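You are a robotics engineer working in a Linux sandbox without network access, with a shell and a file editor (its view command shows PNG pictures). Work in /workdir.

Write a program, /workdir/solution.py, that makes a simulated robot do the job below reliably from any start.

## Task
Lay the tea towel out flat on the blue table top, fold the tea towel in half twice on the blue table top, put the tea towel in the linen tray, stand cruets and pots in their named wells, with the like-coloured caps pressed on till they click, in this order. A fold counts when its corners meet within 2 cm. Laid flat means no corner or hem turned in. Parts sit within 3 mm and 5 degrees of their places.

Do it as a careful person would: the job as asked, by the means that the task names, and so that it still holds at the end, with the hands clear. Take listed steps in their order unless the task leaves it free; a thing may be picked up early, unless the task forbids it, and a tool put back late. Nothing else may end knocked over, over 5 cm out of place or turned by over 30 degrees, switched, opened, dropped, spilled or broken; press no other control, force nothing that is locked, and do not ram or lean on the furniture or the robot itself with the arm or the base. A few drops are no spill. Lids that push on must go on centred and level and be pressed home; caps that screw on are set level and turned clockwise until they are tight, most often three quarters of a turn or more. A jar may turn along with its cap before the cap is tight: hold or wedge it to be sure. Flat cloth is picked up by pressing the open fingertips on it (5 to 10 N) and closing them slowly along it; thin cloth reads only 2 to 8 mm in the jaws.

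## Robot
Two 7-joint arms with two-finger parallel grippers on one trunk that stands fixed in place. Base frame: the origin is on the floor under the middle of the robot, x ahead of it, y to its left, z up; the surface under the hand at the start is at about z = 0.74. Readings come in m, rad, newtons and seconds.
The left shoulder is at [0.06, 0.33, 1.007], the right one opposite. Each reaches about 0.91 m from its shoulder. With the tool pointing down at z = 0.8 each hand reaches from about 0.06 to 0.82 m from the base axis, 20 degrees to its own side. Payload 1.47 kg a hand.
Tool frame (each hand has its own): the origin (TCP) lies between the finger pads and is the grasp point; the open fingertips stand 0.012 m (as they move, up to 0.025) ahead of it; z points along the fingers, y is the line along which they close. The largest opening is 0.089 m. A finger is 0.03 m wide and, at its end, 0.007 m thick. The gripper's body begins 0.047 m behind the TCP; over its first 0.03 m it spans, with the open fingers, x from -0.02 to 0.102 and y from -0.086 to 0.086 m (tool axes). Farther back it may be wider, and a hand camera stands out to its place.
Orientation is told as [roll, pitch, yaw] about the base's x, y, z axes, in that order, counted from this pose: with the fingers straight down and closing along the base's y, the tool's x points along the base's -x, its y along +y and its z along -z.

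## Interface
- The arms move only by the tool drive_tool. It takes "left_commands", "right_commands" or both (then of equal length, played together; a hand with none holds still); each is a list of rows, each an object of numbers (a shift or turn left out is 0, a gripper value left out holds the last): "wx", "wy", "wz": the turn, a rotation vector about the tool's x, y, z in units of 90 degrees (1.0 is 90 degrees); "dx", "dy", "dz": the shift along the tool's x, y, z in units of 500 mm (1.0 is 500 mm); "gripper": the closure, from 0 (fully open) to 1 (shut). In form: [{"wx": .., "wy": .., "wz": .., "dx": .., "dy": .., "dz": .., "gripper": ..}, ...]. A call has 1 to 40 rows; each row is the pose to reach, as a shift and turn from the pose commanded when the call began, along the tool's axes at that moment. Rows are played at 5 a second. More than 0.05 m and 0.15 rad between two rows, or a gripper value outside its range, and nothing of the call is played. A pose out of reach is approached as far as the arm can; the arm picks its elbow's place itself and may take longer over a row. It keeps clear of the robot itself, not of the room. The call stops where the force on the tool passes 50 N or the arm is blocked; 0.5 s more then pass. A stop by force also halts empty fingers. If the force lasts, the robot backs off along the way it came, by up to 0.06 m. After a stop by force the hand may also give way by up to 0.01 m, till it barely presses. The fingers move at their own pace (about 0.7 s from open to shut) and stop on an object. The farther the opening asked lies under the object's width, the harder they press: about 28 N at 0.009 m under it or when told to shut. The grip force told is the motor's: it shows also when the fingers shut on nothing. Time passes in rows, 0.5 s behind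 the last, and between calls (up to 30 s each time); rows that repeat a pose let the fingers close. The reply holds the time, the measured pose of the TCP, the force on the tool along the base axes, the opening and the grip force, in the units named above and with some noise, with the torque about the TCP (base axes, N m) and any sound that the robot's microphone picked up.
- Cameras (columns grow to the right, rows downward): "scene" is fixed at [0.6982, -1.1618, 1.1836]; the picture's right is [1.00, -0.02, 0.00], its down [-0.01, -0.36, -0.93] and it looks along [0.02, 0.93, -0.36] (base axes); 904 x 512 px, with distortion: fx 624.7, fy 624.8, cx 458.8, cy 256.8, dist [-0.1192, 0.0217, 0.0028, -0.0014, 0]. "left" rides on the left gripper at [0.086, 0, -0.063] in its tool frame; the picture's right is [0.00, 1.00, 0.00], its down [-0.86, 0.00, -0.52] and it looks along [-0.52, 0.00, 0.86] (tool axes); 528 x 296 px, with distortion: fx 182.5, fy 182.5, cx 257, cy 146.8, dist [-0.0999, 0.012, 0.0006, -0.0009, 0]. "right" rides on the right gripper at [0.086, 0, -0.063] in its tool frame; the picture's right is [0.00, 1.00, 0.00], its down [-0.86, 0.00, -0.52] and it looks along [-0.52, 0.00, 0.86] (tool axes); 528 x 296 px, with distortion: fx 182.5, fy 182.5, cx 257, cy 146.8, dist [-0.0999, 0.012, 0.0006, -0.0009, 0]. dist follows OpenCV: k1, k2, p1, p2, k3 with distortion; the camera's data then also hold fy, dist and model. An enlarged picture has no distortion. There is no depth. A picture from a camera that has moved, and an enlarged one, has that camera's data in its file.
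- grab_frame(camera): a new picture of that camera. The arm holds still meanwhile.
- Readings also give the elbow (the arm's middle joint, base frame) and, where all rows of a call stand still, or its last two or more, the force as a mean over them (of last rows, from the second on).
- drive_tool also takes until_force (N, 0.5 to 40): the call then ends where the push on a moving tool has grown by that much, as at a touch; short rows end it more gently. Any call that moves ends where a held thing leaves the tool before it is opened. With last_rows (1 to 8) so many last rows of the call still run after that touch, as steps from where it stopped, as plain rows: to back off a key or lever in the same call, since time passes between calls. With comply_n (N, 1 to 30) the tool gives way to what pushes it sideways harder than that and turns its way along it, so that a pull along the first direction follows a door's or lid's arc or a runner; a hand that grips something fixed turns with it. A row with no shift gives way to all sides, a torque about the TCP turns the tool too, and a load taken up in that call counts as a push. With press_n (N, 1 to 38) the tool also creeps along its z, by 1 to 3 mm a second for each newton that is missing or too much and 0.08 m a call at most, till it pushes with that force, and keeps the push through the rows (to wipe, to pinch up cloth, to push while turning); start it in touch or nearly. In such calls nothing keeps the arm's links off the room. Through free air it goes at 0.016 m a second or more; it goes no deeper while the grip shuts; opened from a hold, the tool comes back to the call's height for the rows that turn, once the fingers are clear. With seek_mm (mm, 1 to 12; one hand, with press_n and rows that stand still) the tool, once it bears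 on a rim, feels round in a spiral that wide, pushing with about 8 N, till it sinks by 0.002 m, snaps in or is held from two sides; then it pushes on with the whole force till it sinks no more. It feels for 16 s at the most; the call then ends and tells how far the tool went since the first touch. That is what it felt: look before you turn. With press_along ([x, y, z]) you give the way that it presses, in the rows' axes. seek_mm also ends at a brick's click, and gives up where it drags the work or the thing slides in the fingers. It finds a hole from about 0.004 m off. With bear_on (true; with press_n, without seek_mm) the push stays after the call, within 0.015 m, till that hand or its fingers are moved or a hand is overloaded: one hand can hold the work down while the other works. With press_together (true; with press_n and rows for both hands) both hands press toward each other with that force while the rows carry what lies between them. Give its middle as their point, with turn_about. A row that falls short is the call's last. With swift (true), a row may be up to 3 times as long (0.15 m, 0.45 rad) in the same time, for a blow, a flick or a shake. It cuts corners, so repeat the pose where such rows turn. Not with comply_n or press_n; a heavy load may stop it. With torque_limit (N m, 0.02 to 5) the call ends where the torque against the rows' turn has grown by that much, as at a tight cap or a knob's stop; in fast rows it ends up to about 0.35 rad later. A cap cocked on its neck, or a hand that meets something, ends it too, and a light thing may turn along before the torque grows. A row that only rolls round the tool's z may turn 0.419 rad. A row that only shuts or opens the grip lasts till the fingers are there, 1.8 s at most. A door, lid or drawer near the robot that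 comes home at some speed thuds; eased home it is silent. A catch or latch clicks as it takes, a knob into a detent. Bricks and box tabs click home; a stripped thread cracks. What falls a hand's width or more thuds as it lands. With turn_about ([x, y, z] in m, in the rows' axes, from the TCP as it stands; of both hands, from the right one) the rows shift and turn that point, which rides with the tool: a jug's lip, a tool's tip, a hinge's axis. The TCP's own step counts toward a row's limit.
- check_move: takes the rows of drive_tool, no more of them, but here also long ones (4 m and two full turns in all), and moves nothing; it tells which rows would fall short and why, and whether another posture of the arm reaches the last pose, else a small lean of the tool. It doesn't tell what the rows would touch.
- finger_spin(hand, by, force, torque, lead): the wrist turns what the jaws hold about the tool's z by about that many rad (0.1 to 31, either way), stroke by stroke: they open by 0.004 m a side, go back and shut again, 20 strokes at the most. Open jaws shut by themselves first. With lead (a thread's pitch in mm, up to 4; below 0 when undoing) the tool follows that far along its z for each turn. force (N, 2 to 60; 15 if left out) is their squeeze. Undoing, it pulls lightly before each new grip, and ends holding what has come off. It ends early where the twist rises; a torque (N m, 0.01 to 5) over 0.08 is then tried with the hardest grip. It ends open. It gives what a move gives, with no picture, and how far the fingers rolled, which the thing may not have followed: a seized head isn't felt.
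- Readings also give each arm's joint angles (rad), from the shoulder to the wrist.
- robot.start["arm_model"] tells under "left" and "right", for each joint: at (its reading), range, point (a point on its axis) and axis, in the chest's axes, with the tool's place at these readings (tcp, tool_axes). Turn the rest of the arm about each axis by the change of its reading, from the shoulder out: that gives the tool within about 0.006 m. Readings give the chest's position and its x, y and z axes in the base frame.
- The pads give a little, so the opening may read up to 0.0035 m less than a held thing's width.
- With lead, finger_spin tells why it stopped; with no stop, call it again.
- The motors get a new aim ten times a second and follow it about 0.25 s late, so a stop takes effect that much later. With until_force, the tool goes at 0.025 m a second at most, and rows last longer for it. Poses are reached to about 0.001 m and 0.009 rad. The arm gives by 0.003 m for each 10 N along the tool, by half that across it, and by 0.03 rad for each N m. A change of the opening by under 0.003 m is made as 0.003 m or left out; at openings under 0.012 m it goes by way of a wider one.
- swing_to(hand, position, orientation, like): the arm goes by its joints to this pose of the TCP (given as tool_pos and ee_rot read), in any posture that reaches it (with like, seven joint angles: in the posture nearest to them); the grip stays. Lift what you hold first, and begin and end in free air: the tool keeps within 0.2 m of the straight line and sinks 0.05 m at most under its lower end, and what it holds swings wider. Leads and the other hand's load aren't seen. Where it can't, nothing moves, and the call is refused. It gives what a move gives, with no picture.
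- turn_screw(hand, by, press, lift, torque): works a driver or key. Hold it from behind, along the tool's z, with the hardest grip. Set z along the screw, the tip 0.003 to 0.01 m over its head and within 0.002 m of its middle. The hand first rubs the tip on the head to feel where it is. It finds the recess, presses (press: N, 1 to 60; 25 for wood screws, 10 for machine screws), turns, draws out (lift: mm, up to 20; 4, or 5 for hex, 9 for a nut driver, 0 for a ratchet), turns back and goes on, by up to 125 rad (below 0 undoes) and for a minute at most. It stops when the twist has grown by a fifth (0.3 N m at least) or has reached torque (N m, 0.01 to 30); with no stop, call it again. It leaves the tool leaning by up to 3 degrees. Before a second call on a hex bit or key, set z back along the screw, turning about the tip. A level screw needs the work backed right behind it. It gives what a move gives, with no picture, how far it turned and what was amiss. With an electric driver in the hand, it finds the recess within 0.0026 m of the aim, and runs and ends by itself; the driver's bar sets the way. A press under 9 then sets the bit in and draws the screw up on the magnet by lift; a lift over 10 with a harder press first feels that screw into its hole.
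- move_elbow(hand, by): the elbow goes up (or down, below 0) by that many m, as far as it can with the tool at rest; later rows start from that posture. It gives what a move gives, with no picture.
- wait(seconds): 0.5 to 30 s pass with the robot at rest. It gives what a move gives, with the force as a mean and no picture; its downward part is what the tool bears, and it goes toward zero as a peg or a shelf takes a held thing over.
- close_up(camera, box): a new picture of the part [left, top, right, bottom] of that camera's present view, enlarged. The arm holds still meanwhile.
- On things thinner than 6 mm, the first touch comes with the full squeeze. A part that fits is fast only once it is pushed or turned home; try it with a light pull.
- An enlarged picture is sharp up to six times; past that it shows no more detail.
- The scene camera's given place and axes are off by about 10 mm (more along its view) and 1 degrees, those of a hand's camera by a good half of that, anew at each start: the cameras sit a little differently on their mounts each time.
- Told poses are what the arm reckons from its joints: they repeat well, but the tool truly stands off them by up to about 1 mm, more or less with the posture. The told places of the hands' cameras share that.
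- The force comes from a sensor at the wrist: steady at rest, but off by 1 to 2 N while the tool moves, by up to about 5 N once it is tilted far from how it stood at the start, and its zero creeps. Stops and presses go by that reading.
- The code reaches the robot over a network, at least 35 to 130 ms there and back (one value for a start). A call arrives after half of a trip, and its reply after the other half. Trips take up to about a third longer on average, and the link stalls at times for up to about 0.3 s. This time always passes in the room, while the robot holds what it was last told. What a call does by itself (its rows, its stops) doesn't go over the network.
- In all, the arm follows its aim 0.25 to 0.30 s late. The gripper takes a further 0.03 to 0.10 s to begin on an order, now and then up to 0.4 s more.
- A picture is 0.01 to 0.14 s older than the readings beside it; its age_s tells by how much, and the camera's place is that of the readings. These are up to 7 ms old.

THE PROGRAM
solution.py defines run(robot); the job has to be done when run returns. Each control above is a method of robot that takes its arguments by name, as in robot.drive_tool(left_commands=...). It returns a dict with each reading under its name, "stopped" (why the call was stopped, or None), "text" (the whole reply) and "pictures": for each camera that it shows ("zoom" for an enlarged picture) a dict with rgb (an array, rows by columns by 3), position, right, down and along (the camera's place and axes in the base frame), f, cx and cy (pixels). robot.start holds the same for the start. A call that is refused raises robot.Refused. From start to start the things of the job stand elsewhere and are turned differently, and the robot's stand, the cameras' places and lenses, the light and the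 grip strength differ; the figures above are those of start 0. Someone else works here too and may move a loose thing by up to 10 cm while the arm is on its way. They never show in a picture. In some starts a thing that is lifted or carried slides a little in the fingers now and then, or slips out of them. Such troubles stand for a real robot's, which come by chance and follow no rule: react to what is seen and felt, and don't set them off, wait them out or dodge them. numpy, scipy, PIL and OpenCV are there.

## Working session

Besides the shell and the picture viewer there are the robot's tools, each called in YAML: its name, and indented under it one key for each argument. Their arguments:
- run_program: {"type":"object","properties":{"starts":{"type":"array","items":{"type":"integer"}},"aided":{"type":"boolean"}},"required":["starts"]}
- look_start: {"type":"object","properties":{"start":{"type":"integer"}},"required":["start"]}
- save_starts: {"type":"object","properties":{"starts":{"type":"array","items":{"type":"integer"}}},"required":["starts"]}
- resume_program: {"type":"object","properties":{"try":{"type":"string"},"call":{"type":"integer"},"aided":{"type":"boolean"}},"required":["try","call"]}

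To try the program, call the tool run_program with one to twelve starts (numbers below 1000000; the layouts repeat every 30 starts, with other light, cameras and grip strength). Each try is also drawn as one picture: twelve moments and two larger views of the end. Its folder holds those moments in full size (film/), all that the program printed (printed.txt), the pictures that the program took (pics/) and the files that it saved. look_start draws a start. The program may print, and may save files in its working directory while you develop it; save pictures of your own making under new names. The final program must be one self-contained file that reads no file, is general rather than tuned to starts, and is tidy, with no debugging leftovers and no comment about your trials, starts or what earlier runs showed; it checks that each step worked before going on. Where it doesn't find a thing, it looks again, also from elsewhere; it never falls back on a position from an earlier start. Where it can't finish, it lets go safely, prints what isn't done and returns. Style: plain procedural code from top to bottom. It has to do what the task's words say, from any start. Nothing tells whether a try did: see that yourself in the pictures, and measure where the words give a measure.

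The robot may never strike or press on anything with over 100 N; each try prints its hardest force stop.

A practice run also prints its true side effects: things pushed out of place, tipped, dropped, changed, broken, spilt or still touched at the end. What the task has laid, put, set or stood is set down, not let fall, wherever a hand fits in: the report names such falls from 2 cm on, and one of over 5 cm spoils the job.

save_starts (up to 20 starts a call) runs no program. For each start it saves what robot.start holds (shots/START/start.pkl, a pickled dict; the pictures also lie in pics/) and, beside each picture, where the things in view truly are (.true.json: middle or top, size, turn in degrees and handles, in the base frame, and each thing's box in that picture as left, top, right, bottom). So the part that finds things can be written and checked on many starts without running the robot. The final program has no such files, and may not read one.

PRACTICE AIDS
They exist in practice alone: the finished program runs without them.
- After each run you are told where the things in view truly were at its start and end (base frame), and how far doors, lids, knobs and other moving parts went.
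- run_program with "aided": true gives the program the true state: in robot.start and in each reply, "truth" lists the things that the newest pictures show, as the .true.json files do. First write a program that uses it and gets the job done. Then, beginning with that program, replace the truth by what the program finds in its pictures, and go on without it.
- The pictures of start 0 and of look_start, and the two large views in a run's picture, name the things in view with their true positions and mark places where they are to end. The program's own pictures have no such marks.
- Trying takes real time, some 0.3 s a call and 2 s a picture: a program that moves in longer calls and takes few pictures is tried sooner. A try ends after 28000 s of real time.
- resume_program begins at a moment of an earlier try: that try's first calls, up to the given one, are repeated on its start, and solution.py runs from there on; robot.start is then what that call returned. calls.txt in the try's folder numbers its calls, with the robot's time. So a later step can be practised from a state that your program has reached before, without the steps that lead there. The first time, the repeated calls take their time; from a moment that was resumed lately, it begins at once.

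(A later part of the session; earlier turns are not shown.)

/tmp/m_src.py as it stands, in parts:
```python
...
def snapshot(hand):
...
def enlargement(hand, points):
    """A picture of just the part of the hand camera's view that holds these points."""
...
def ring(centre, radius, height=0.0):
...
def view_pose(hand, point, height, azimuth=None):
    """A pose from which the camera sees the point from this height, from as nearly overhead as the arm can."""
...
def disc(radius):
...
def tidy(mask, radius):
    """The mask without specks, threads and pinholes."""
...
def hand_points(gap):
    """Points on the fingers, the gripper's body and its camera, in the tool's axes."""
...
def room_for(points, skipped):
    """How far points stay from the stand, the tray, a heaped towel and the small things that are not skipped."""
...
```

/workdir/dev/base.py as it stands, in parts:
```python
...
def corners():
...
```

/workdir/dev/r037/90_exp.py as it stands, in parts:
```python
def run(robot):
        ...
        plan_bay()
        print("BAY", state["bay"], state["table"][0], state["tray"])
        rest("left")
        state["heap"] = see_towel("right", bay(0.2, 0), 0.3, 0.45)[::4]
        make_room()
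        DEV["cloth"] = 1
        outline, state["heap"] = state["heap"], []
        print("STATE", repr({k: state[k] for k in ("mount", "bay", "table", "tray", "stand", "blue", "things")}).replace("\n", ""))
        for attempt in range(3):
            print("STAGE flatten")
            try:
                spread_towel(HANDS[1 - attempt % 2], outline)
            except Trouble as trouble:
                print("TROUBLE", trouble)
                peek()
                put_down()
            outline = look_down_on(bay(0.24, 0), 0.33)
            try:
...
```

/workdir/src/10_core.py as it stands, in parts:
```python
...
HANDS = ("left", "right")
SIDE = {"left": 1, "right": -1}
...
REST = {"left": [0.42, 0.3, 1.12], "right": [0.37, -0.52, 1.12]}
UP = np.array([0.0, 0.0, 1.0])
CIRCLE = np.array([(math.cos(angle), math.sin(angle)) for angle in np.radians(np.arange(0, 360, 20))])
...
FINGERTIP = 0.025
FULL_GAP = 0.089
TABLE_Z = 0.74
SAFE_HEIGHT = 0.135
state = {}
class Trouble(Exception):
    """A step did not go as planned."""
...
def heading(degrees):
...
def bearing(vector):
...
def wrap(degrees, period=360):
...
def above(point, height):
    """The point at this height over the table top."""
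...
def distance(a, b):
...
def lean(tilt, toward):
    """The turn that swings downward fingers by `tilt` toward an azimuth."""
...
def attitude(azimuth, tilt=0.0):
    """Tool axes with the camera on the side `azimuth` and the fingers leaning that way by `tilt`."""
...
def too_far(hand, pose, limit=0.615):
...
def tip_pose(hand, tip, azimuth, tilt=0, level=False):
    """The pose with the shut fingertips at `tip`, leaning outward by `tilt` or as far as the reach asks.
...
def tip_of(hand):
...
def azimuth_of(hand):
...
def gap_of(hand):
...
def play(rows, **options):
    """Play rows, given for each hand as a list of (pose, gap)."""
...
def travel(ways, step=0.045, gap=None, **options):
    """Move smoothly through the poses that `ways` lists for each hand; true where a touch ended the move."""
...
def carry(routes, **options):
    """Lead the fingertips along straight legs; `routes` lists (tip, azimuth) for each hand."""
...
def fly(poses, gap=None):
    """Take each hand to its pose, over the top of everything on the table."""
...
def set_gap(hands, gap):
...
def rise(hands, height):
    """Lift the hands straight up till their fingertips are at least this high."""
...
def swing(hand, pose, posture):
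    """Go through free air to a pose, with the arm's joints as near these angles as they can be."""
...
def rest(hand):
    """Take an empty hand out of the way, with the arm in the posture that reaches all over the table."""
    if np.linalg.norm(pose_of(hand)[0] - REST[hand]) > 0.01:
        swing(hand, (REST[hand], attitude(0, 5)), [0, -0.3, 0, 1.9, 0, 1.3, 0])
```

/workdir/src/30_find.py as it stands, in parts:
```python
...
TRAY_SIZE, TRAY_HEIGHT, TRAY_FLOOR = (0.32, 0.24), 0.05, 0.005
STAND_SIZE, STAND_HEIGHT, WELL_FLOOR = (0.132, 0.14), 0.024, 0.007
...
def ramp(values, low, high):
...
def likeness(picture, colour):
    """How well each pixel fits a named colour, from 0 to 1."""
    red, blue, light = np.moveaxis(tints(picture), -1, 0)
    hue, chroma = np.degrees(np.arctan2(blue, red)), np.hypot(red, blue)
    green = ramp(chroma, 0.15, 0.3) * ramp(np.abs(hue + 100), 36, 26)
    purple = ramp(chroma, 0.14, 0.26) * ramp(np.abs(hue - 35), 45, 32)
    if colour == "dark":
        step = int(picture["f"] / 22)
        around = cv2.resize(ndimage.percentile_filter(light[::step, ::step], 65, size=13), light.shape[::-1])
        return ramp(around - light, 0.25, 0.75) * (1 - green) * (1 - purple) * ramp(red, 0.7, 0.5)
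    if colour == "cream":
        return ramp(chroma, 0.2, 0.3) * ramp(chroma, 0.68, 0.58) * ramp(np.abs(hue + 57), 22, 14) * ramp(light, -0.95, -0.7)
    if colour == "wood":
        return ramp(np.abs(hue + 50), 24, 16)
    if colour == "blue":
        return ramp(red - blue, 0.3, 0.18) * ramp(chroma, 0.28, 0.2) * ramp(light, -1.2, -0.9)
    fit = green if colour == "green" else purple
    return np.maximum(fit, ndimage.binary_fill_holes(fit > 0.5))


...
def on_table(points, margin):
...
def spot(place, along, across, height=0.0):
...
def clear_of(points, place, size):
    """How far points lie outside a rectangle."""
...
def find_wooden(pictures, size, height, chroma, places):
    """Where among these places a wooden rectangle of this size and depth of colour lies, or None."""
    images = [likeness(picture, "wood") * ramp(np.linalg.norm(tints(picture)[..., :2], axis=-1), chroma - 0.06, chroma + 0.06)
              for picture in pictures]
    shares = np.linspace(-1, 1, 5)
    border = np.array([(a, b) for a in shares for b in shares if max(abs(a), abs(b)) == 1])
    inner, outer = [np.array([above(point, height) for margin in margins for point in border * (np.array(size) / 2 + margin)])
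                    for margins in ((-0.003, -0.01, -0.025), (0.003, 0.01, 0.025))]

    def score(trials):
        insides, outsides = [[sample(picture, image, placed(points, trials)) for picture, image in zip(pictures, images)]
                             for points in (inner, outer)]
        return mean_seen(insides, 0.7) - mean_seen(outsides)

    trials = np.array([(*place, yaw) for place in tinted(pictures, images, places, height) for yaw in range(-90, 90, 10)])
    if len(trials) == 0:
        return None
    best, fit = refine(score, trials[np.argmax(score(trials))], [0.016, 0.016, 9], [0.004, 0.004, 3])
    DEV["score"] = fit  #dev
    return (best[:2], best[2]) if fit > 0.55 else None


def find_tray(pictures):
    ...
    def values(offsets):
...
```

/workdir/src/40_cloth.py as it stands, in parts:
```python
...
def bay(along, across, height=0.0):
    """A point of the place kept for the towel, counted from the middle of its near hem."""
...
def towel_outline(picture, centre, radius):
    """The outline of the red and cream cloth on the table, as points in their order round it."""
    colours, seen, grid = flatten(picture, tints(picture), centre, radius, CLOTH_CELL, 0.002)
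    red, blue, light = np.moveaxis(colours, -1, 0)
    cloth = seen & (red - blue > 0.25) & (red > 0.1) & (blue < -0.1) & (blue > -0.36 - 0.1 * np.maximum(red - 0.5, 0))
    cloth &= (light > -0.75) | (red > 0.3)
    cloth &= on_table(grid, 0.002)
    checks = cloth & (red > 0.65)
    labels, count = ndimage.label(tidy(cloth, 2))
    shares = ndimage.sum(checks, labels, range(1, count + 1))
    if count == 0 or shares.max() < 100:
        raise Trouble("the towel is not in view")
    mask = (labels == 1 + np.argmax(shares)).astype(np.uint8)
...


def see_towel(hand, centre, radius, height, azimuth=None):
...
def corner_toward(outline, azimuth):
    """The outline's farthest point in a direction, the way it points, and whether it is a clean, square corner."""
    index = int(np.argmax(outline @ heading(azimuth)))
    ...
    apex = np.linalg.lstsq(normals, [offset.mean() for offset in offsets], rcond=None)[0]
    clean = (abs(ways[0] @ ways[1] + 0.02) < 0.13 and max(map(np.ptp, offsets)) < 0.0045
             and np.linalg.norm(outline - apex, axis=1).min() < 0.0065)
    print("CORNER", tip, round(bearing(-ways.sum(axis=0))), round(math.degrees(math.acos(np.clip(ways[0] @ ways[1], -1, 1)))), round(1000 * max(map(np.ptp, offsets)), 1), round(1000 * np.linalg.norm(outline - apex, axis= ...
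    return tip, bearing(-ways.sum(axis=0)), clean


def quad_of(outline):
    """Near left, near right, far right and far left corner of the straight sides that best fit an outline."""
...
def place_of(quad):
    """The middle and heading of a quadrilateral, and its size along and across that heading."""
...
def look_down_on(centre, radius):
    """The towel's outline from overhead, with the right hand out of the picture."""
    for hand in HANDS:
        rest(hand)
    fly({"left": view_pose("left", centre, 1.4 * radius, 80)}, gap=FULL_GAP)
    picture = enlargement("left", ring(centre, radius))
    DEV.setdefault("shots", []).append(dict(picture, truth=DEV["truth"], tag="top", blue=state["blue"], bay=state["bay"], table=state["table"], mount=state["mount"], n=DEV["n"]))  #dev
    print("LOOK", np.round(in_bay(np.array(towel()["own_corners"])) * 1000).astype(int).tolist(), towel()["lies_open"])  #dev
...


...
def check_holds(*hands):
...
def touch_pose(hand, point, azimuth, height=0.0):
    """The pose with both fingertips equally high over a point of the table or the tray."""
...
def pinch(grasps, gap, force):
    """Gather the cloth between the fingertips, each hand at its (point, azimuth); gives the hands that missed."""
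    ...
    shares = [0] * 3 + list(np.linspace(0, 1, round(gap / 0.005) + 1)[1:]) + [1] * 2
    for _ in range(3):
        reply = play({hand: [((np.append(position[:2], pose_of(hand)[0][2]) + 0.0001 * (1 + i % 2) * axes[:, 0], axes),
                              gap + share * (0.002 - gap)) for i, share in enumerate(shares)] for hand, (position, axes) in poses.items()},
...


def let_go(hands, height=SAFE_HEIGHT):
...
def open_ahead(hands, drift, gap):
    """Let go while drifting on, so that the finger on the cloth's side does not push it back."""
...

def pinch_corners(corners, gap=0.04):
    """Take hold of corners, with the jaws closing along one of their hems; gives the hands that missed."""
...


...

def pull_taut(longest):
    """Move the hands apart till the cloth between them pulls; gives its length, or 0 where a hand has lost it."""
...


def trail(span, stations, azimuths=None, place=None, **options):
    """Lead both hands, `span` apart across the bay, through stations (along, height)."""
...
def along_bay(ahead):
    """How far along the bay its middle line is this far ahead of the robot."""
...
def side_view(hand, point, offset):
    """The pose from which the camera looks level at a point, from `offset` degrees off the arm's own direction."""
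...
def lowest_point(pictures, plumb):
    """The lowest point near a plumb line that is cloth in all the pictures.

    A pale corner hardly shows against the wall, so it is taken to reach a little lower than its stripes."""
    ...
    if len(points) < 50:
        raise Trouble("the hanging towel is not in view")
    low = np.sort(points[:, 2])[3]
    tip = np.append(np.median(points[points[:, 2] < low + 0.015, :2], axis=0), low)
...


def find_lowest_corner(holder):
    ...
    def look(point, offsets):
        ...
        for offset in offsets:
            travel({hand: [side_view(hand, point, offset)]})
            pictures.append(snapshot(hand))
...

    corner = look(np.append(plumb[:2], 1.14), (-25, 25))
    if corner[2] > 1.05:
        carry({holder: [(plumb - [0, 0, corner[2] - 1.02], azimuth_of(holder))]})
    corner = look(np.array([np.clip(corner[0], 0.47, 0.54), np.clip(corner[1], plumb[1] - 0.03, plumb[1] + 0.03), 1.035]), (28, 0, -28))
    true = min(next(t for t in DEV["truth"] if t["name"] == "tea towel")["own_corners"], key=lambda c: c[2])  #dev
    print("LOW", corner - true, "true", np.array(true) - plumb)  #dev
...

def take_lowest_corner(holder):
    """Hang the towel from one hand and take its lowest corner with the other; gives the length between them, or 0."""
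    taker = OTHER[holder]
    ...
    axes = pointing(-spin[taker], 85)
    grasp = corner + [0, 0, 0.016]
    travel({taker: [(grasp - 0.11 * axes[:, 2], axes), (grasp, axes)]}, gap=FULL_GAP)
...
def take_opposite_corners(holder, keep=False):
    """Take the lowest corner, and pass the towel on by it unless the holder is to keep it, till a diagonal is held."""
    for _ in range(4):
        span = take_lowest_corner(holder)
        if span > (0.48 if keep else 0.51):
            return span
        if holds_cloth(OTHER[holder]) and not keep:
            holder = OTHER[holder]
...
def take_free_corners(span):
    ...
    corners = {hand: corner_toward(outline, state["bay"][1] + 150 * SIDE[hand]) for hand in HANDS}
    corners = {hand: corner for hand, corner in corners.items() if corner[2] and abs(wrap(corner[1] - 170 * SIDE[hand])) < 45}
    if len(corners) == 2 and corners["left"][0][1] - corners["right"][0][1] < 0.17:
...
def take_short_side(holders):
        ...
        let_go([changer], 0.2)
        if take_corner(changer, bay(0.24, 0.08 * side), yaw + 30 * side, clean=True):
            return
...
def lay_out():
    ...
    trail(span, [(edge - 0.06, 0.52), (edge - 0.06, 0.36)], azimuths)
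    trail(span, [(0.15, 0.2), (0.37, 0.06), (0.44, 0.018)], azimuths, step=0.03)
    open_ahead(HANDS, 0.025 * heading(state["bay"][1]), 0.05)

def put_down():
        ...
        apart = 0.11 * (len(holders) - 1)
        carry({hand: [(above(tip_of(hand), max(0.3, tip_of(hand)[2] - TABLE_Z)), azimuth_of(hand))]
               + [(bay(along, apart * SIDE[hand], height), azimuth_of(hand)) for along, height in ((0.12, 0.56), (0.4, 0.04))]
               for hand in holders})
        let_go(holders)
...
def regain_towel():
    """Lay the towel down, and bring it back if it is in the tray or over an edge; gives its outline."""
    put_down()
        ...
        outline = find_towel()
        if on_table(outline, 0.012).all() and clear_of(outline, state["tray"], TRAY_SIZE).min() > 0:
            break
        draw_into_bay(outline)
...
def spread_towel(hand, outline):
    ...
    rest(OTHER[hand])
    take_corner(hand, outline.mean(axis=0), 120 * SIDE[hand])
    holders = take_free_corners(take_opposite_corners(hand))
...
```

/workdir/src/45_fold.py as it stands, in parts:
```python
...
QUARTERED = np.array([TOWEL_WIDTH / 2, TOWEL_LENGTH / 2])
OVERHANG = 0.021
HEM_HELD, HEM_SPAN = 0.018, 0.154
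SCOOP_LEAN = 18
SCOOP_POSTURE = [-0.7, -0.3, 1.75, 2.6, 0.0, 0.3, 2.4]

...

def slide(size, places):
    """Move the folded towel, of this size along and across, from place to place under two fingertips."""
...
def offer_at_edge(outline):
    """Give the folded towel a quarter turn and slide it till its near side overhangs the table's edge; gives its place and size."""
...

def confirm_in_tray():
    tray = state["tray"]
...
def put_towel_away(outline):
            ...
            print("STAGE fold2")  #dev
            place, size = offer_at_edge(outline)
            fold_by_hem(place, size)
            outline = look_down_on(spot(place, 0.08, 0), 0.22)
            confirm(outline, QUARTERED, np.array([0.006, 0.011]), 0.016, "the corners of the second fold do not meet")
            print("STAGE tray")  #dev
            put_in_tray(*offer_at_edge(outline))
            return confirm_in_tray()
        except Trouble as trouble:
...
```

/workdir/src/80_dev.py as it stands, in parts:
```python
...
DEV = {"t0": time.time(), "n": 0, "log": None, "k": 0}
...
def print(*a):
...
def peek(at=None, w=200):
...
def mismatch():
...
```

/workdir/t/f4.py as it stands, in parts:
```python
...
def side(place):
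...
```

```bash
cd /workdir && rm -rf dev/src056 && cp -r src dev/src056 && python3 - <<'EOF'
import re
def sub(path, old, new, count=1):
    t=open(path).read()
    assert t.count(old)>=1, (path, old)
    if count==1: assert t.count(old)==1, (path, old, t.count(old))
    open(path,'w').write(t.replace(old,new))

sub('src/30_find.py','''        return ramp(chroma, 0.2, 0.3) * ramp(chroma, 0.68, 0.58) * ramp(np.abs(hue + 57), 22, 14) * ramp(light, -0.95, -0.7)
''','''        checks = tidy((red > 0.6) & (blue < 0) & (blue > -0.45 * red), 1)
        return (ramp(chroma, 0.2, 0.3) * ramp(chroma, 0.68, 0.58) * ramp(np.abs(hue + 57), 22, 14) * ramp(light, -0.95, -0.7)
                * (1 - cv2.dilate(checks.astype(np.uint8), disc(int(picture["f"] / 22)))))
''')
p='src/40_cloth.py'
sub(p,'''    cloth &= on_table(grid, 0.002)
''','''    cloth &= on_table(grid, 0.002) & (clear_of(grid, state["stand"], STAND_SIZE) > 0.004)
''')
sub(p,'''the way it points, and whether it is a clean, square corner."""''','''the way it points, and its flaw, which is under 1 for a flat, square corner."""''')
sub(p,'''    clean = (abs(ways[0] @ ways[1] + 0.02) < 0.13 and max(map(np.ptp, offsets)) < 0.0045
             and np.linalg.norm(outline - apex, axis=1).min() < 0.0065)
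''','''    flaw = max(abs(ways[0] @ ways[1] + 0.02) / 0.13, max(map(np.ptp, offsets)) / 0.0045,
               np.linalg.norm(outline - apex, axis=1).min() / 0.0065)
''')
sub(p,''', 1), clean)  #dev
    return tip, bearing(-ways.sum(axis=0)), clean''',''', 1), round(flaw, 2))  #dev
    return tip, bearing(-ways.sum(axis=0)), flaw''')
sub(p,'''    """The towel's outline from overhead, with the right hand out of the picture."""
    for hand in HANDS:
        rest(hand)
    fly({"left": view_pose("left", centre, 1.4 * radius, 80)}, gap=FULL_GAP)
    picture = enlargement("left", ring(centre, radius))
''','''    """The towel's outline from overhead, with the left hand out of the picture."""
    for hand in HANDS:
        rest(hand)
    fly({"right": view_pose("right", centre, 1.4 * radius, 80)}, gap=FULL_GAP)
    picture = enlargement("right", ring(centre, radius))
''')
t=open(p).read()
a=t.index('def pinch_corners('); b=t.index('def pull_taut(')
t=t[:a]+'''def corner_grasp(hand, corner, gap):
    """The point and azimuth for taking a corner with the jaws closing along one of its hems."""
    azimuth = wrap(corner[1] - 45 * SIDE[hand])
    point = corner[0] - 0.018 * heading(azimuth) - (0.005 + gap / 2) * heading(azimuth + 90 * SIDE[hand])
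    return point, azimuth if abs(azimuth) < 140 else wrap(azimuth + 180)


def within_reach(hand, corner):
    pose = touch_pose(hand, *corner_grasp(hand, corner, 0.05))
    return not too_far(hand, pose, 0.62) and room_for(pose[0] + hand_points(0.05) @ pose[1].T, []) > 0.002


def pinch_corners(corners, gap=0.04):
    """Take hold of a corner with each of these hands; gives the hands that missed."""
    missed = pinch({hand: corner_grasp(hand, corner, gap) for hand, corner in corners.items()}, gap, 5)
    if missed:
        let_go(missed)
    return missed


def take_corner(hand, centre, azimuths, gap, flaw=np.inf):
    """Take the first corner in reach of those that lie farthest in these directions; false if its flaw is too great."""
    for attempt in range(4):
        outline = see_towel(hand, centre, 0.22, 0.34)
        corner = max((corner_toward(outline, azimuth) for azimuth in azimuths), key=lambda corner: within_reach(hand, corner))
        if corner[2] > flaw:
            return False
        if not pinch_corners({hand: corner}, gap + 0.006 * attempt):
            return True
        centre = corner[0]
    raise Trouble("the towel's corner could not be pinched")


'''+t[b:]
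open(p,'w').write(t)
sub(p,'''            travel({hand: [side_view(hand, point, offset)]})''','''            travel({hand: [side_view(hand, point, offset * SIDE[hand])]})''')
sub(p,'''        raise Trouble("the hanging towel is not in view")
    low''','''        return None
    low''')
sub(p,'''    """The lowest point near a plumb line that is cloth in all the pictures.
''','''    """The lowest point near a plumb line that is cloth in all the pictures, or None.
''')
sub(p,'''    corner = look(np.append(plumb[:2], 1.14), (-25, 25))
    if corner[2] > 1.05:
        carry({holder: [(plumb - [0, 0, corner[2] - 1.02], azimuth_of(holder))]})
    corner = look(np.array([np.clip(corner[0], 0.47, 0.54), np.clip(corner[1], plumb[1] - 0.03, plumb[1] + 0.03), 1.035]), (28, 0, -28))
''','''    corner = look(np.append(plumb[:2], 1.14), (-32, 16))
    corner = np.append(plumb[:2], 1.3) if corner is None else corner
    if corner[2] > 1.05:
        carry({holder: [(plumb - [0, 0, corner[2] - 1.02], azimuth_of(holder))]})
    corner = look(np.array([np.clip(corner[0], 0.47, 0.54), np.clip(corner[1], plumb[1] - 0.03, plumb[1] + 0.03), 1.035]), (18, -7, -33))
    if corner is None or corner[2] > tip_of(holder)[2] - 0.17:
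        raise Trouble("the towel does not hang free")
''')
sub(p,'''def take_lowest_corner(holder):
    """Hang the towel from one hand and take its lowest corner with the other; gives the length between them, or 0."""''','''def take_lowest_corner(holder, depth):
    """Hang the towel from one hand and take this much of its lowest corner with the other; gives the length between them, or 0."""''')
sub(p,'''    grasp = corner + [0, 0, 0.016]''','''    grasp = corner + depth * UP''')
sub(p,'''    for _ in range(4):
        span = take_lowest_corner(holder)
        if span > (0.48 if keep else 0.51):
            return span
''','''    misses = 0
    for _ in range(5):
        span = take_lowest_corner(holder, 0.016 + 0.008 * misses)
        if span > (0.48 if keep else 0.51):
            return span
        misses = 0 if span else misses + 1
''')
sub(p,'''corners.items() if corner[2] and abs(''','''corners.items() if corner[2] < 1.6 and abs(''')
sub(p,'''    for _ in range(3):
        azimuths = {hand: yaw + (45''','''    for attempt in range(3):
        azimuths = {hand: yaw + (45''')
sub(p,'''yaw + 30 * side, clean=True):''','''[yaw + 30 * side], 0.04, 1.8 + 0.5 * attempt):''')
sub(p,'''    trail(span, [(0.15, 0.2), (0.37, 0.06), (0.44, 0.018)], azimuths, step=0.03)
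    open_ahead''','''    trail(span, [(0.15, 0.2), (0.37, 0.06), (0.425, 0.035)], azimuths, step=0.03)
    trail(span - 0.03, [(0.435, 0.014)], azimuths, step=0.008)
    trail(span, [(0.44, 0.013)], azimuths, step=0.008)
    open_ahead''')
sub(p,'''        carry({hand: [(above(tip_of(hand), max(0.3, tip_of(hand)[2] - TABLE_Z)), azimuth_of(hand))]
               + [(bay(along, apart * SIDE[hand], height), azimuth_of(hand)) for along, height in ((0.12, 0.56), (0.4, 0.04))]
''','''        stations = (0.1, 0.56), (min(0.33, along_bay(0.7)), 0.04)
        carry({hand: [(above(tip_of(hand), max(0.3, tip_of(hand)[2] - TABLE_Z)), azimuth_of(hand))]
               + [(bay(along, apart * SIDE[hand], height), azimuth_of(hand)) for along, height in stations]
''')
sub(p,'''    """Lay the towel down, and bring it back if it is in the tray or over an edge; gives its outline."""''','''    """Lay the towel down, and bring it back if it lies far out, over an edge or against something; gives its outline."""''')
sub(p,'''        if on_table(outline, 0.012).all() and clear_of(outline, state["tray"], TRAY_SIZE).min() > 0:
            break''','''        room = min(clear_of(outline, state["tray"], TRAY_SIZE).min(), clear_of(outline, state["stand"], STAND_SIZE).min() - 0.007)
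        if on_table(outline, 0.012).all() and room > 0 and outline[:, 0].min() < 0.62:
            break''')
sub(p,'''    take_corner(hand, outline.mean(axis=0), 120 * SIDE[hand])''','''    take_corner(hand, outline.mean(axis=0), [azimuth * SIDE[hand] for azimuth in (120, 150, 180, 90)], 0.05)''')

p='src/45_fold.py'
t=open(p).read()
a=t.index('def slide('); b=t.index('def confirm_in_tray(')
t=t[:a]+'''def drag(ways):
    """Move the folded towel under shut fingertips; `ways` lists their (point, azimuth), row by row, for each hand."""
    fly({hand: touch_pose(hand, *way[0], 0.04) for hand, way in ways.items()}, gap=0.0)
    travel({hand: [touch_pose(hand, *way[0], 0.007)] for hand, way in ways.items()}, step=0.02)
    play({hand: [(touch_pose(hand, *station, 0.007 + 0.0001 * (i % 2)), None) for i, station in enumerate(way[:1] * 3 + way + way[-1:] * 2)]
          for hand, way in ways.items()}, press_n=3)
    rise(ways, SAFE_HEIGHT)


def roomy_centre(ahead, wish, points):
    """The centre this far ahead, and as near `wish` aside as may be, about which these points stay clear of everything."""
    return max((np.array([ahead, aside]) for aside in np.arange(-0.2, 0.15, 0.005)),
               key=lambda centre: min(room_for(points + [*centre, 0], []), 0.015) - 0.05 * abs(centre[1] - wish))


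def give_quarter_turn(outline, turn):
    """Turn the folded towel to the left (1) or to the right (-1), and bring it near the table's edge; gives its new outline."""
    place, size = place_of(quad_of(outline))
    size, ahead = size[::-1], state["table"][0][0] + size[1] / 2 + 0.025
    swept = [above((along, across), height) for along in np.linspace(-size[0] / 2 - 0.04, size[0] / 2, 12)
             for across, height in ((size[1] / 2, 0), (-size[1] / 2, 0), (-0.2, 0.085))]
    places = np.array([(*place[0], place[1] - 90 * turn),
                       (*roomy_centre(ahead, place[0][1], ring(np.zeros(2), np.hypot(*size) / 2)), 3 * turn),
                       (*roomy_centre(ahead, 0, np.array(swept)), 3 * turn)])
    marks = np.cumsum([0] + [max(distance(a, b) / 0.012, abs(b[2] - a[2]) / 4.3, 1) for a, b in zip(places, places[1:])])
    way = np.array([np.interp(np.linspace(0, marks[-1], min(35, 3 + int(marks[-1]))), marks, values) for values in places.T]).T
    drag({hand: [(spot((station[:2], station[2]), turn * SIDE[hand] * (0.05 - size[0] / 2), SIDE[hand] * (size[1] / 2 - 0.04)),
                  station[2] + 30 * turn + 40 * SIDE[hand]) for station in way] for hand in HANDS})
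    return look_down_on(places[-1, :2], size[0] / 2 + 0.1)


def reach_of(outline, aside):
    """How far ahead the cloth begins and ends on a line this far aside."""
    ahead = outline[np.abs(outline[:, 1] - aside) < 0.015, 0]
    if len(ahead) == 0:
        raise Trouble("the towel is not where it was slid")
    return np.array([ahead.min(), ahead.max()])


def pull_over_edge(outline, offsets):
    """Draw the towel back till its near side overhangs the edge, each hand this far from that side's middle; gives its corners."""
    quad = quad_of(outline)
    lengths = {hand: np.ptp(reach_of(outline, quad[:2, 1].mean() + offset)) for hand, offset in offsets.items()}
    asides = {hand: quad[:2, 1].mean() + offset for hand, offset in offsets.items()}
    hems = {hand: reach_of(outline, aside)[0] for hand, aside in asides.items()}
    for _ in range(3):
        goal = state["table"][0][0] - OVERHANG
        rows = min(35, 3 + int(max(abs(hem - goal) for hem in hems.values()) / 0.01))
        drag({hand: [(np.array([ahead + 0.05, asides[hand]]), 90 * SIDE[hand]) for ahead in np.linspace(hem, goal, rows)]
              for hand, hem in hems.items()})
        length = max(lengths.values())
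        outline = look_down_on(np.array([goal + length / 2 + 0.02, quad[:2, 1].mean()]), length / 2 + 0.1)
        quad = quad_of(outline)
        asides = {hand: quad[:2, 1].mean() + offset for hand, offset in offsets.items()}
        hems = {hand: reach_of(outline, aside)[1] - lengths[hand] for hand, aside in asides.items()}
        print("OVERHANG", [round(1000 * (state["table"][0][0] - hem), 1) for hem in hems.values()], lengths, asides, state["table"][0][0]); mismatch()  #dev
        if all(-0.006 < hem - goal < 0.009 for hem in hems.values()):
            return quad
    raise Trouble("the towel could not be drawn over the table's edge")


def hem_pose(hand, tip, slant, tilt=0):
    """The pose for a hem that lies across, leaning to the left by `slant`, and forward by `tilt` or as far as the reach asks."""
    axes = lean(tilt, 0) @ lean(slant, 90) @ attitude(90 * SIDE[hand])
    pose = tip - FINGERTIP * axes[:, 2], axes
    return hem_pose(hand, tip, slant, tilt + 2) if too_far(hand, pose, 0.595) and tilt < 40 else pose


def scoop(asides, slant=0.0):
    """Raise the overhanging side on one finger of each hand, this far aside, and close the jaws on all its layers."""
    wide = 0.087

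    def pose(hand, ahead, height, gap=wide):
        """With the lower fingertip at this height, and this far ahead of the table's edge."""
        position, axes = hem_pose(hand, above((state["table"][0][0] + ahead, asides[hand]), height), slant, SCOOP_LEAN)
        return position + axes @ [0, SIDE[hand] * gap / 2, 0.013 * (gap / FULL_GAP) ** 3.8], axes

    for hand in asides:
        swing(hand, pose(hand, 0, 0.15), SCOOP_POSTURE)
    travel({hand: [pose(hand, -OVERHANG - 0.01, 0.01), pose(hand, -OVERHANG - 0.008, -0.022)] for hand in asides}, step=0.03, gap=wide)
    way = [(*station, wide) for station in SCOOP_WAY] + [(SCOOP_WAY[-1][0], 0.018, gap) for gap in np.linspace(wide, 0, 18)]
    play({hand: [(pose(hand, *station), station[2]) for station in way] for hand in asides})
    set_gap(list(asides), 0.0)
    print("GRIP", [gap_of(hand) for hand in asides]); peek([state["table"][0][0] + 0.03, min(asides.values()) - 0.03], 50)  #dev
    check_holds(*asides)


def far_corner(hand, expected):
    """Where the far corner on a hand's side lies, now that the towel has been stirred."""
    picture = enlargement(hand, ring(expected, 0.08))
    DEV["shots"].append(dict(picture, tag="arc", truth=DEV["truth"]))  #dev
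    corner = corner_toward(towel_outline(picture, expected, 0.1), 45 * SIDE[hand])[0]
    print("FAR", hand, np.round(1000 * (corner - expected), 1))  #dev
    return corner if distance(corner, expected) < 0.03 else expected


def fold_by_hem(quad):
    """Take the halved towel by its overhanging side and lay that on its far side.

    Off the middle of the table the hands lean sideways, or the nearer arm would meet its own shoulder."""
    middle = quad[:2, 1].mean() - np.clip(quad[:2, 1].mean(), -0.012, 0.012)

    def lead(origin, stations, step):
        travel({hand: [hem_pose(hand, spot(origin, along, SIDE[hand] * HEM_SPAN / 2, height), 100 * middle) for along, height in stations]
                for hand in HANDS}, step=step)
        check_holds(*HANDS)

    scoop({hand: middle + SIDE[hand] * HEM_SPAN / 2 for hand in HANDS}, 100 * middle)
    lead((np.array([state["table"][0][0], middle]), place_of(quad)[0][1]), [(0.07, 0.083), (0.14, 0.13)], 0.025)
    left, right = far_corner("left", quad[3]), far_corner("right", quad[2])
    yaw = bearing(left - right) - 90
    print("AIM", yaw, middle - quad[1, 1])  #dev
    lead((spot((right, yaw), -HEM_HELD, middle - quad[1, 1])[:2], yaw), [(-0.078, 0.097), (-0.03, 0.052), (-0.007, 0.02)], 0.02)
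    peek(right - [0.07, 0], 70)  #dev
    open_ahead(HANDS, 0.05 * heading(yaw), 0.04)


def put_in_tray(quad, offset, across):
    """Take the packet by its overhanging side, and draw it over the rim into the tray."""
    (middle, yaw), length = place_of(quad)[0], QUARTERED[1 - across] - HEM_HELD
    grip = np.array([state["table"][0][0], quad[:2, 1].mean() + offset]), yaw
    rest("right")
    scoop({"left": grip[0][1]})
    carry({"left": [(spot(grip, share * length / 2, 0, share * (length + 0.07)), 90) for share in (0.4, 1)]}, step=0.03)
    try:
        swing("left", tip_pose("left", tip_of("left"), 0), REST_POSTURE)
    except Trouble as trouble:
        print(f"Going on without a swing: {trouble}.")

    def rim():
        way = state["tray"][1] + 90 * across
        return spot((state["tray"][0], way), -TRAY_SIZE[across] / 2, -offset)[:2], way

    carry({"left": [(spot(rim(), -0.06, 0, length + 0.07), rim()[1] - 90)]}, step=0.035)
    check_holds("left")
    seen = find_tray([snapshot("left")])
    print("TRAY", state["tray"], seen)  #dev
    if seen and distance(seen[0], state["tray"][0]) > 0.02:
        state["tray"] = seen
    stations = [(length - outside) * heading(slope) + [0, TRAY_HEIGHT]
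                for slope, outside in ((110, 0.04), (70, 0.04), (45, 0.04), (20, 0.028), (2, 0.004))] + [(length + 0.031, 0.022)]
    for part in (stations[:3], stations[3:5], stations[5:]):
        carry({"left": [(spot(rim(), along, 0, height), rim()[1] - 90) for along, height in part]}, step=0.022)
        peek(state["tray"][0], 90)  #dev
    check_holds("left")
    open_ahead(["left"], 0.022 * heading(rim()[1]), 0.03)


'''+t[b:]
t=t.replace('''OVERHANG = 0.021
HEM_HELD, HEM_SPAN = 0.018, 0.154
SCOOP_LEAN = 18
''','''OVERHANG = 0.012
HEM_HELD, HEM_SPAN = 0.018, 0.154
SCOOP_LEAN = 20
SCOOP_WAY = [(-0.008, -0.024), (-0.003, -0.021), (-0.0015, -0.014), (-0.001, -0.005), (0.001, 0.003), (0.005, 0.01), (0.011, 0.017)]
''')
t=t.replace('''            place, size = offer_at_edge(outline)
            fold_by_hem(place, size)
            outline = look_down_on(spot(place, 0.08, 0), 0.22)
''','''            sides = {hand: SIDE[hand] * HEM_SPAN / 2 for hand in HANDS}
            quad = pull_over_edge(give_quarter_turn(outline, 1), sides)
            fold_by_hem(quad)
            outline = look_down_on(quad.mean(axis=0) + [0.07, 0], 0.22)
''')
t=t.replace('''            put_in_tray(*offer_at_edge(outline))
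''','''            if DEV["across"]:
                put_in_tray(pull_over_edge(outline, sides), 0, 1)
            else:
                outline = give_quarter_turn(outline, -1)
                rest("right")
                put_in_tray(pull_over_edge(outline, {"left": -0.015}), -0.022, 0)
''')
open(p,'w').write(t)
sub('src/10_core.py','''[0, -0.3, 0, 1.9, 0, 1.3, 0])''','''REST_POSTURE)''')
sub('src/10_core.py','''UP = np.array([0.0, 0.0, 1.0])''','''REST_POSTURE = [0, -0.3, 0, 1.9, 0, 1.3, 0]
UP = np.array([0.0, 0.0, 1.0])''')
EOF
ls t; cat t/ld.py; ls runs/056_start18/pics | head -20
```

```text
cal1.py
cal2.py
cal3.py
cal4.py
cal5.py
col1.py
cs.py
dls.py
dls2.py
droop.py
f2.py
f3.py
f4.py
f5.py
f6.py
fake.py
find1.py
find2.py
flatc.py
fr2.py
front.py
geo1.py
geo2.py
hang.py
hang2.py
hang3.py
heapc.py
ik.py
j6.py
kin.py
kin2.py
kin3.py
lays.py
ld.py
mounts.pkl
null.py
os.py
pat1.py
plan1.py
rest.py
rest2.py
room2.py
st1.py
tips.py
trayc.py
# load the sources as a module without touching solution.py
import glob,types,pickle,sys,numpy as np
sys.path.insert(0,'/workdir')
from lay import truth
def load(*parts):
    m=types.ModuleType('m'); t=''.join(open(glob.glob(f'/workdir/src/{p}*.py')[0]).read() for p in parts)
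    m.DEV={}; m.show=lambda *a:0
    open('/tmp/m_src.py','w').write(t); exec(compile(t,'/tmp/m_src.py','exec'),m.__dict__); m.state['mount']={h:np.zeros(6) for h in m.HANDS}; return m
SETS=[('009',s) for s in (0,3,4,5,7,8,10,12,17,24,26,29)]+[('011',s) for s in range(12)]
def shots(r,s): return [dict({'gap':.089},**p) for p in pickle.load(open(f'/workdir/runs/{r}_start{s}/shots.pkl','rb'))]
def mounts():
    return pickle.load(open('/workdir/t/mounts.pkl','rb'))
np.set_printoptions(precision=1,suppress=True,linewidth=200)
000_left.json
000_left.png
000_right.json
000_right.png
000_scene.json
000_scene.png
005_left.json
005_left.png
006_right.json
006_right.png
008_left.json
008_left.png
009_right.json
009_right.png
012_zoom.json
012_zoom.png
013_zoom.json
013_zoom.png
014_zoom.json
014_zoom.png
```

```bash
cd /workdir && cat t/kin3.py | head -90; cat t/fake.py | head -70; cat t/find2.py | head -50; cat runs/056_start18/pics/006_right.json
```

```text
# kinematic dry run of the cloth pipeline: DLS arm, stubbed vision
import sys; sys.path.insert(0,'/workdir/t')
import os; os.environ['OMP_NUM_THREADS']='1'; os.environ['OPENBLAS_NUM_THREADS']='1'
from ld import *
import ik as IK, inspect, time
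from scipy.spatial.transform import Rotation as R
M=IK.M; D=np.diag([-1.,1,-1])
PRE={h:(np.array(M[h]['point'],float),np.array(M[h]['axis'],float)/np.linalg.norm(M[h]['axis'],axis=1,keepdims=True),np.array(M[h]['tcp']),np.array(M[h]['tool_axes']).T,np.array(M[h]['at']),np.array(M[h]['range'])) for h in ('left','right')}
def fkj(h,q):
    P0,A0,p,T,at,_=PRE[h]; rs=R.from_rotvec(A0*(q-at)[:,None]).as_matrix(); Q=np.eye(3); t=np.zeros(3); P=np.zeros((7,3)); A=np.zeros((7,3))
    for i in range(7):
        P[i]=Q@P0[i]+t; A[i]=Q@A0[i]; t=t+Q@(P0[i]-rs[i]@P0[i]); Q=Q@rs[i]
    p=Q@p+t
    return p+[0,0,1.007],Q@T,np.vstack([np.cross(A,p-P).T,A.T]),P+[0,0,1.007]
def solve(h,q,t,n=4):
    rg=PRE[h][5]
    for it in range(n):
        p,T,J,_=fkj(h,q); e=np.r_[t[0]-p,R.from_matrix(t[1]@T.T).as_rotvec()]
        if np.abs(e).max()<2e-4: break
        dq=J.T@np.linalg.solve(J@J.T+1e-4*np.eye(6),e); q=np.clip(q+dq*min(1,0.3/np.abs(dq).max()),rg[:,0],rg[:,1])
    p,T,J,P=fkj(h,q)
    return q,np.linalg.norm(t[0]-p),R.from_matrix(t[1]@T.T).magnitude(),P
class Fake:
    class Refused(Exception): pass
    def __init__(s,m):
        s.m=m; s.r=dict(t=0,stopped=None); s.q={}; s.notes={}
        for h in m.HANDS:
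            s.r[h+'_finger_gap']=.089; s.r[h+'_grip_force']=20; s.r[h+'_ft_torque']=0
            s.swing_to(h,m.REST[h],R.from_matrix(m.attitude(0,5)@D).as_euler('xyz'),[0,-.3,0,1.9,0,1.3,0])
    def P(s,h): return np.array(s.r[h+'_tool_pos']),R.from_euler('xyz',s.r[h+'_ee_rot']).as_matrix()@D
    def put(s,h,p,T): s.r[h+'_tool_pos']=list(p); s.r[h+'_ee_rot']=list(R.from_matrix(T@D).as_euler('xyz'))
    def swing_to(s,hand,position,orientation,like):
        s.r[hand+'_tool_pos']=position; s.r[hand+'_ee_rot']=orientation; s.q[hand]=solve(hand,np.array(like,float),s.P(hand),60)[0]; s.r['t']+=2; return dict(s.r)
    def wait(s,seconds): return dict(s.r)
    def note(s,what,v):
        who=[f.function+(':%d'%f.lineno if f.function in s.lines else '') for f in inspect.stack(0)[2:10] if f.function not in ('call','play','travel','carry','trail','<module>','go')][:2]
        k=what+' '+'<'.join(who); s.notes[k]=max(s.notes.get(k,-9e9),round(v))
    lines=()
    def drive_tool(s,**k):
        m=s.m; hs=[h for h in m.HANDS if h+'_commands' in k]; o={h:s.P(h) for h in hs}
        n=len(k[hs[0]+'_commands']); assert 1<=n<=40 and all(len(k[h+'_commands'])==n for h in hs)
        for i in range(n):
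            for h in hs:
                w=k[h+'_commands'][i]; p0,R0=o[h]; p,T=s.P(h)
                q=p0+R0@[w.get(a,0)*.5 for a in('dx','dy','dz')]; Q=R0@R.from_rotvec([w.get(a,0)*np.pi/2 for a in('wx','wy','wz')]).as_matrix()
                assert np.linalg.norm(q-p)<=.05 and R.from_matrix(T.T@Q).magnitude()<=.15,(np.linalg.norm(q-p),R.from_matrix(T.T@Q).magnitude())
                if 'gripper' in w: s.r[h+'_finger_gap']=max(.002,.089*(1-w['gripper']))
                s.put(h,q,Q); s.q[h],e,a,P=solve(h,s.q[h],(q,Q),8)
                if e>.004 or a>.04: s.note(h[0]+' short'+str([j+1 for j in range(7) if min(abs(s.q[h][j]-PRE[h][5][j]))<.01]),e*1000+a*100)
                if s.q[h][5]<-.2: s.note(h[0]+' J6neg',-np.degrees(s.q[h][5]))
                if s.q[h][3]>2.95: s.note(h[0]+' J4',np.degrees(s.q[h][3]))
                if h=='left' and P[3][1]>m.state['table'][1][1]-.09: s.note('elbow-wall',1000*(P[3][1]-m.state['table'][1][1]+.09))
            pts={h:s.P(h)[0]+m.hand_points(s.r[h+'_finger_gap'])@s.P(h)[1].T for h in m.HANDS}
            d=np.linalg.norm(pts['left'][:,None]-pts['right'],axis=-1).min()
            if d<.02: s.note('hands',20-1000*d)
            for h in hs:
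                b=pts[h][-37:]
                low=b[m.on_table(b,-.01)][:,2].min(initial=9)-.74
                if low<.008: s.note(h[0]+' body-table',8-1000*low)
                for kind,size,hh in (('tray',m.TRAY_SIZE,.05),('stand',m.STAND_SIZE,.024)):
                    c=m.clear_of(pts[h],m.state[kind],size); g=np.maximum(c if kind=='stand' else np.abs(c+.006)-.006,pts[h][:,2]-.74-hh).min()
                    if g<.004: s.note(h[0]+' '+kind,4-1000*g)
        s.r['t']+=.5+.2*n
        return dict(s.r)
def setup(s,parts=(10,20,30,35,40,45,50)):
    m=load(*parts); S=m.state; m.print=lambda *a:0; m.peek=lambda *a:0; th=truth(s)
    top=np.array(th.get('blue table top_top',{'top':[.68,.05]})['top'][:2]); S['table']=(top-[.345,.545],top+[.345,.545])
    for k,name in (('tray','linen tray_top'),('stand','wooden cruet stand')):
        t=th[name]; S[k]=(np.array(t.get('top',t.get('centre'))[:2]),m.wrap(t['yaw'],180))
    S['things']={name:np.array(th[name.replace(' cap',' cruet cap')]['centre'][:2]) for name in m.SHAPE}; S['heap']=[]
    m.plan_bay(); f=Fake(m); S.update(robot=f,reading=dict(f.r)); return m,S,f,th
def poly(c): return np.concatenate([np.linspace(a,b,150,endpoint=False) for a,b in zip(c,np.roll(c,-1,0))])
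if __name__=='__main__':
  for s in map(int,sys.argv[1:]):
    m,S,f,th=setup(s); m.DEV.update(truth=[dict(name='tea towel',own_corners=np.zeros((4,3)),lies_open=0)],n=0); S['blue']=0
    m.towel=lambda:m.DEV['truth'][0]; m.enlargement=lambda *a:{}; m.snapshot=lambda *a:{}
    heap=poly(np.array(th['tea towel']['corners'])[:,:2]); B=lambda L:poly(np.array([m.bay(*p)[:2] for p in L]))
    W=lambda x,k:B([(x,.111),(x+k*.074,0),(x,-.111),(x+k*.15,-.211),(x+k*.15,.211)])
    rect=lambda a,b,w:B([(a,w/2),(a,-w/2),(b,-w/2),(b,w/2)])
    m.lowest_point=lambda P,p: m.tip_of('left' if p[1]>0 else 'right')+[0.03,0.02,-0.53]
    m.measure_front=lambda *a:0; m.mismatch=lambda:0; m.DEV['shots']=[]
    S['things']={k:v for k,v in S['things'].items() if m.out_of_the_way(k,v[None])[0]>-.01} if S.update(heap=heap) is None else 0; S['heap']=[]
    last={}; sl=m.slide; LOG=[]
    def slide(size,places): last['o']=poly(m.rectangle(places[-1][0],size,0)); LOG.append([np.round(p[0]*100).astype(int).tolist() for p in places]); sl(size,places)
    m.slide=slide; m.towel_outline=lambda *a:last['o']
    try:
        m.fold_by_middle(rect(.0,.477,.317)); last['o']=rect(0,.237,.313); o=m.look_down_on(m.bay(.14,0),.26)
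        place,size=m.offer_at_edge(o); m.fold_by_hem(place,size); LOG.append([np.degrees(f.q[h]).round().astype(int).tolist() for h in m.HANDS])
        last['o']=poly(m.rectangle(m.spot(place,.079,0)[:2],(.159,.238),0)); o=m.look_down_on(m.spot(place,.08,0),.22)
        m.put_in_tray(*m.offer_at_edge(o)); LOG.append(np.degrees(f.q['left']).round().astype(int).tolist())
# kinematic stand-in for the robot: checks row limits and catches coding slips
import pickle,sys,numpy as np,importlib.util,json
from scipy.spatial.transform import Rotation as Rot
sys.path.insert(0,'/workdir')
D=np.diag([-1.,1,-1])
class Fake:
    class Refused(Exception): pass
    def __init__(s,n):
        from lay import truth
        s.start=pickle.load(open(f'/workdir/shots/{n}/start.pkl','rb')); s.start['truth']=list(truth(n).values()); s.r=dict(s.start); s.r.pop('truth')
    def P(s,h): return np.array(s.r[h+'_tool_pos']),Rot.from_euler('xyz',s.r[h+'_ee_rot']).as_matrix()@D
    def put(s,h,p,R): s.r[h+'_tool_pos']=list(p); s.r[h+'_ee_rot']=list(Rot.from_matrix(R@D).as_euler('xyz'))
    def swing_to(s,hand,position,orientation,like): s.r[hand+'_tool_pos']=position; s.r[hand+'_ee_rot']=orientation; return dict(s.r)
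    def wait(s,seconds): return dict(s.r)
    def drive_tool(s,**k):
        for h in('left','right'):
            if h+'_commands' not in k: continue
            p0,R0=s.P(h); p,R=p0,R0; rows=k[h+'_commands']; assert 1<=len(rows)<=40; json.dumps(k)
            for w in rows:
                q=p0+R0@[w.get(a,0)*.5 for a in('dx','dy','dz')]; Q=R0@Rot.from_rotvec([w.get(a,0)*np.pi/2 for a in('wx','wy','wz')]).as_matrix()
                assert np.linalg.norm(q-p)<=.05 and Rot.from_matrix(R.T@Q).magnitude()<=.15,(np.linalg.norm(q-p),Rot.from_matrix(R.T@Q).magnitude())
                p,R=q,Q
                if 'gripper' in w: s.r[h+'_finger_gap']=max(.002,.089*(1-w['gripper']))
                if s.mod.np.linalg.norm(s.mod.wrist_offset(h,(p,R)))>.635 and not getattr(s,'far',0): s.far=1; print('FAR',h,p)
            s.put(h,p,R)
        s.r['t']+=.5+.2*len(rows)
        return dict(s.r)
    def grab_frame(s,camera): return dict(pictures={camera:s.start['pictures'][camera]})
    def close_up(s,camera,box): return dict(pictures={'zoom':s.start['pictures'][camera]})
def load():
    sp=importlib.util.spec_from_file_location('sol','/workdir/solution.py'); m=importlib.util.module_from_spec(sp); sp.loader.exec_module(m); return m
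if __name__=='__main__':
  import os; os.chdir('/tmp')
  for n in map(int,sys.argv[1:]):
    m=load(); f=Fake(n); f.mod=m
    def outl(pic,c,r):
        R=m.rectangle(m.bay(.24,0),(.48,.32),m.state['bay'][1]) if r>.3 else m.rectangle(np.array(c),(.1,.1),45)
        return np.concatenate([np.linspace(a,b,100) for a,b in zip(R,np.roll(R,-1,0))])
    m.towel_outline=outl
    m.lowest_point=lambda P,p: m.tip_of('left' if p[1]>0 else 'right')+[0.05,0.02,-0.3 if f.r['t']<25 else -0.54] # hang
    m.true_corners=lambda: m.rectangle(m.bay(.24,0),(.48,.32),m.state['bay'][1]); m.DEV['truth']=f.start['truth']; m.peek=lambda *a:0
    m.run(f); print(n,open('log.txt').read().splitlines()[0],'t',f.r['t'],[l for l in open('log.txt') if 'TROUBLE' in l])
import sys; sys.path.insert(0,'/workdir/t')
from ld import *
import cv2
m=load(10,20,30); S=m.state; rows=[]
for r,s,h in (('011',7,'left'),('011',4,'right'),('011',11,'right'),('009',10,'right'),('009',4,'left'),('009',26,'right')):
    P=[p for p in shots(r,s) if p['tag'] in('cal0','cal2') and p['hand']==h]
    S['blue']={h:m.table_colour(P[0])}; print(r,s,h,np.round(S['blue'][h]*100),np.round(m.table_colour(P[1])*100))
    p=P[0]; L=lambda c:m.likeness(p,c)
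    rows.append(np.hstack([p['rgb'][:210,:,::-1],(255*np.stack([L('blue'),L('cream'),L('wood')],-1)[:210]).astype(np.uint8),(255*np.stack([L('dark'),L('green'),L('purple')],-1)[:210]).astype(np.uint8)]))
cv2.imwrite('v.png',np.vstack(rows))
{"position": [0.6197, -0.3294, 1.2905], "right": [0.0045, -1.0, -0.001], "down": [-0.9736, -0.0046, 0.2286], "along": [-0.2286, -0.0001, -0.9736], "f": 182.5, "cx": 257.0, "cy": 146.8, "fy": 182.5, "dist": [-0.0999, 0.012, 0.0006, -0.0009, 0], "model": "radial", "age_s": 0.026}
```

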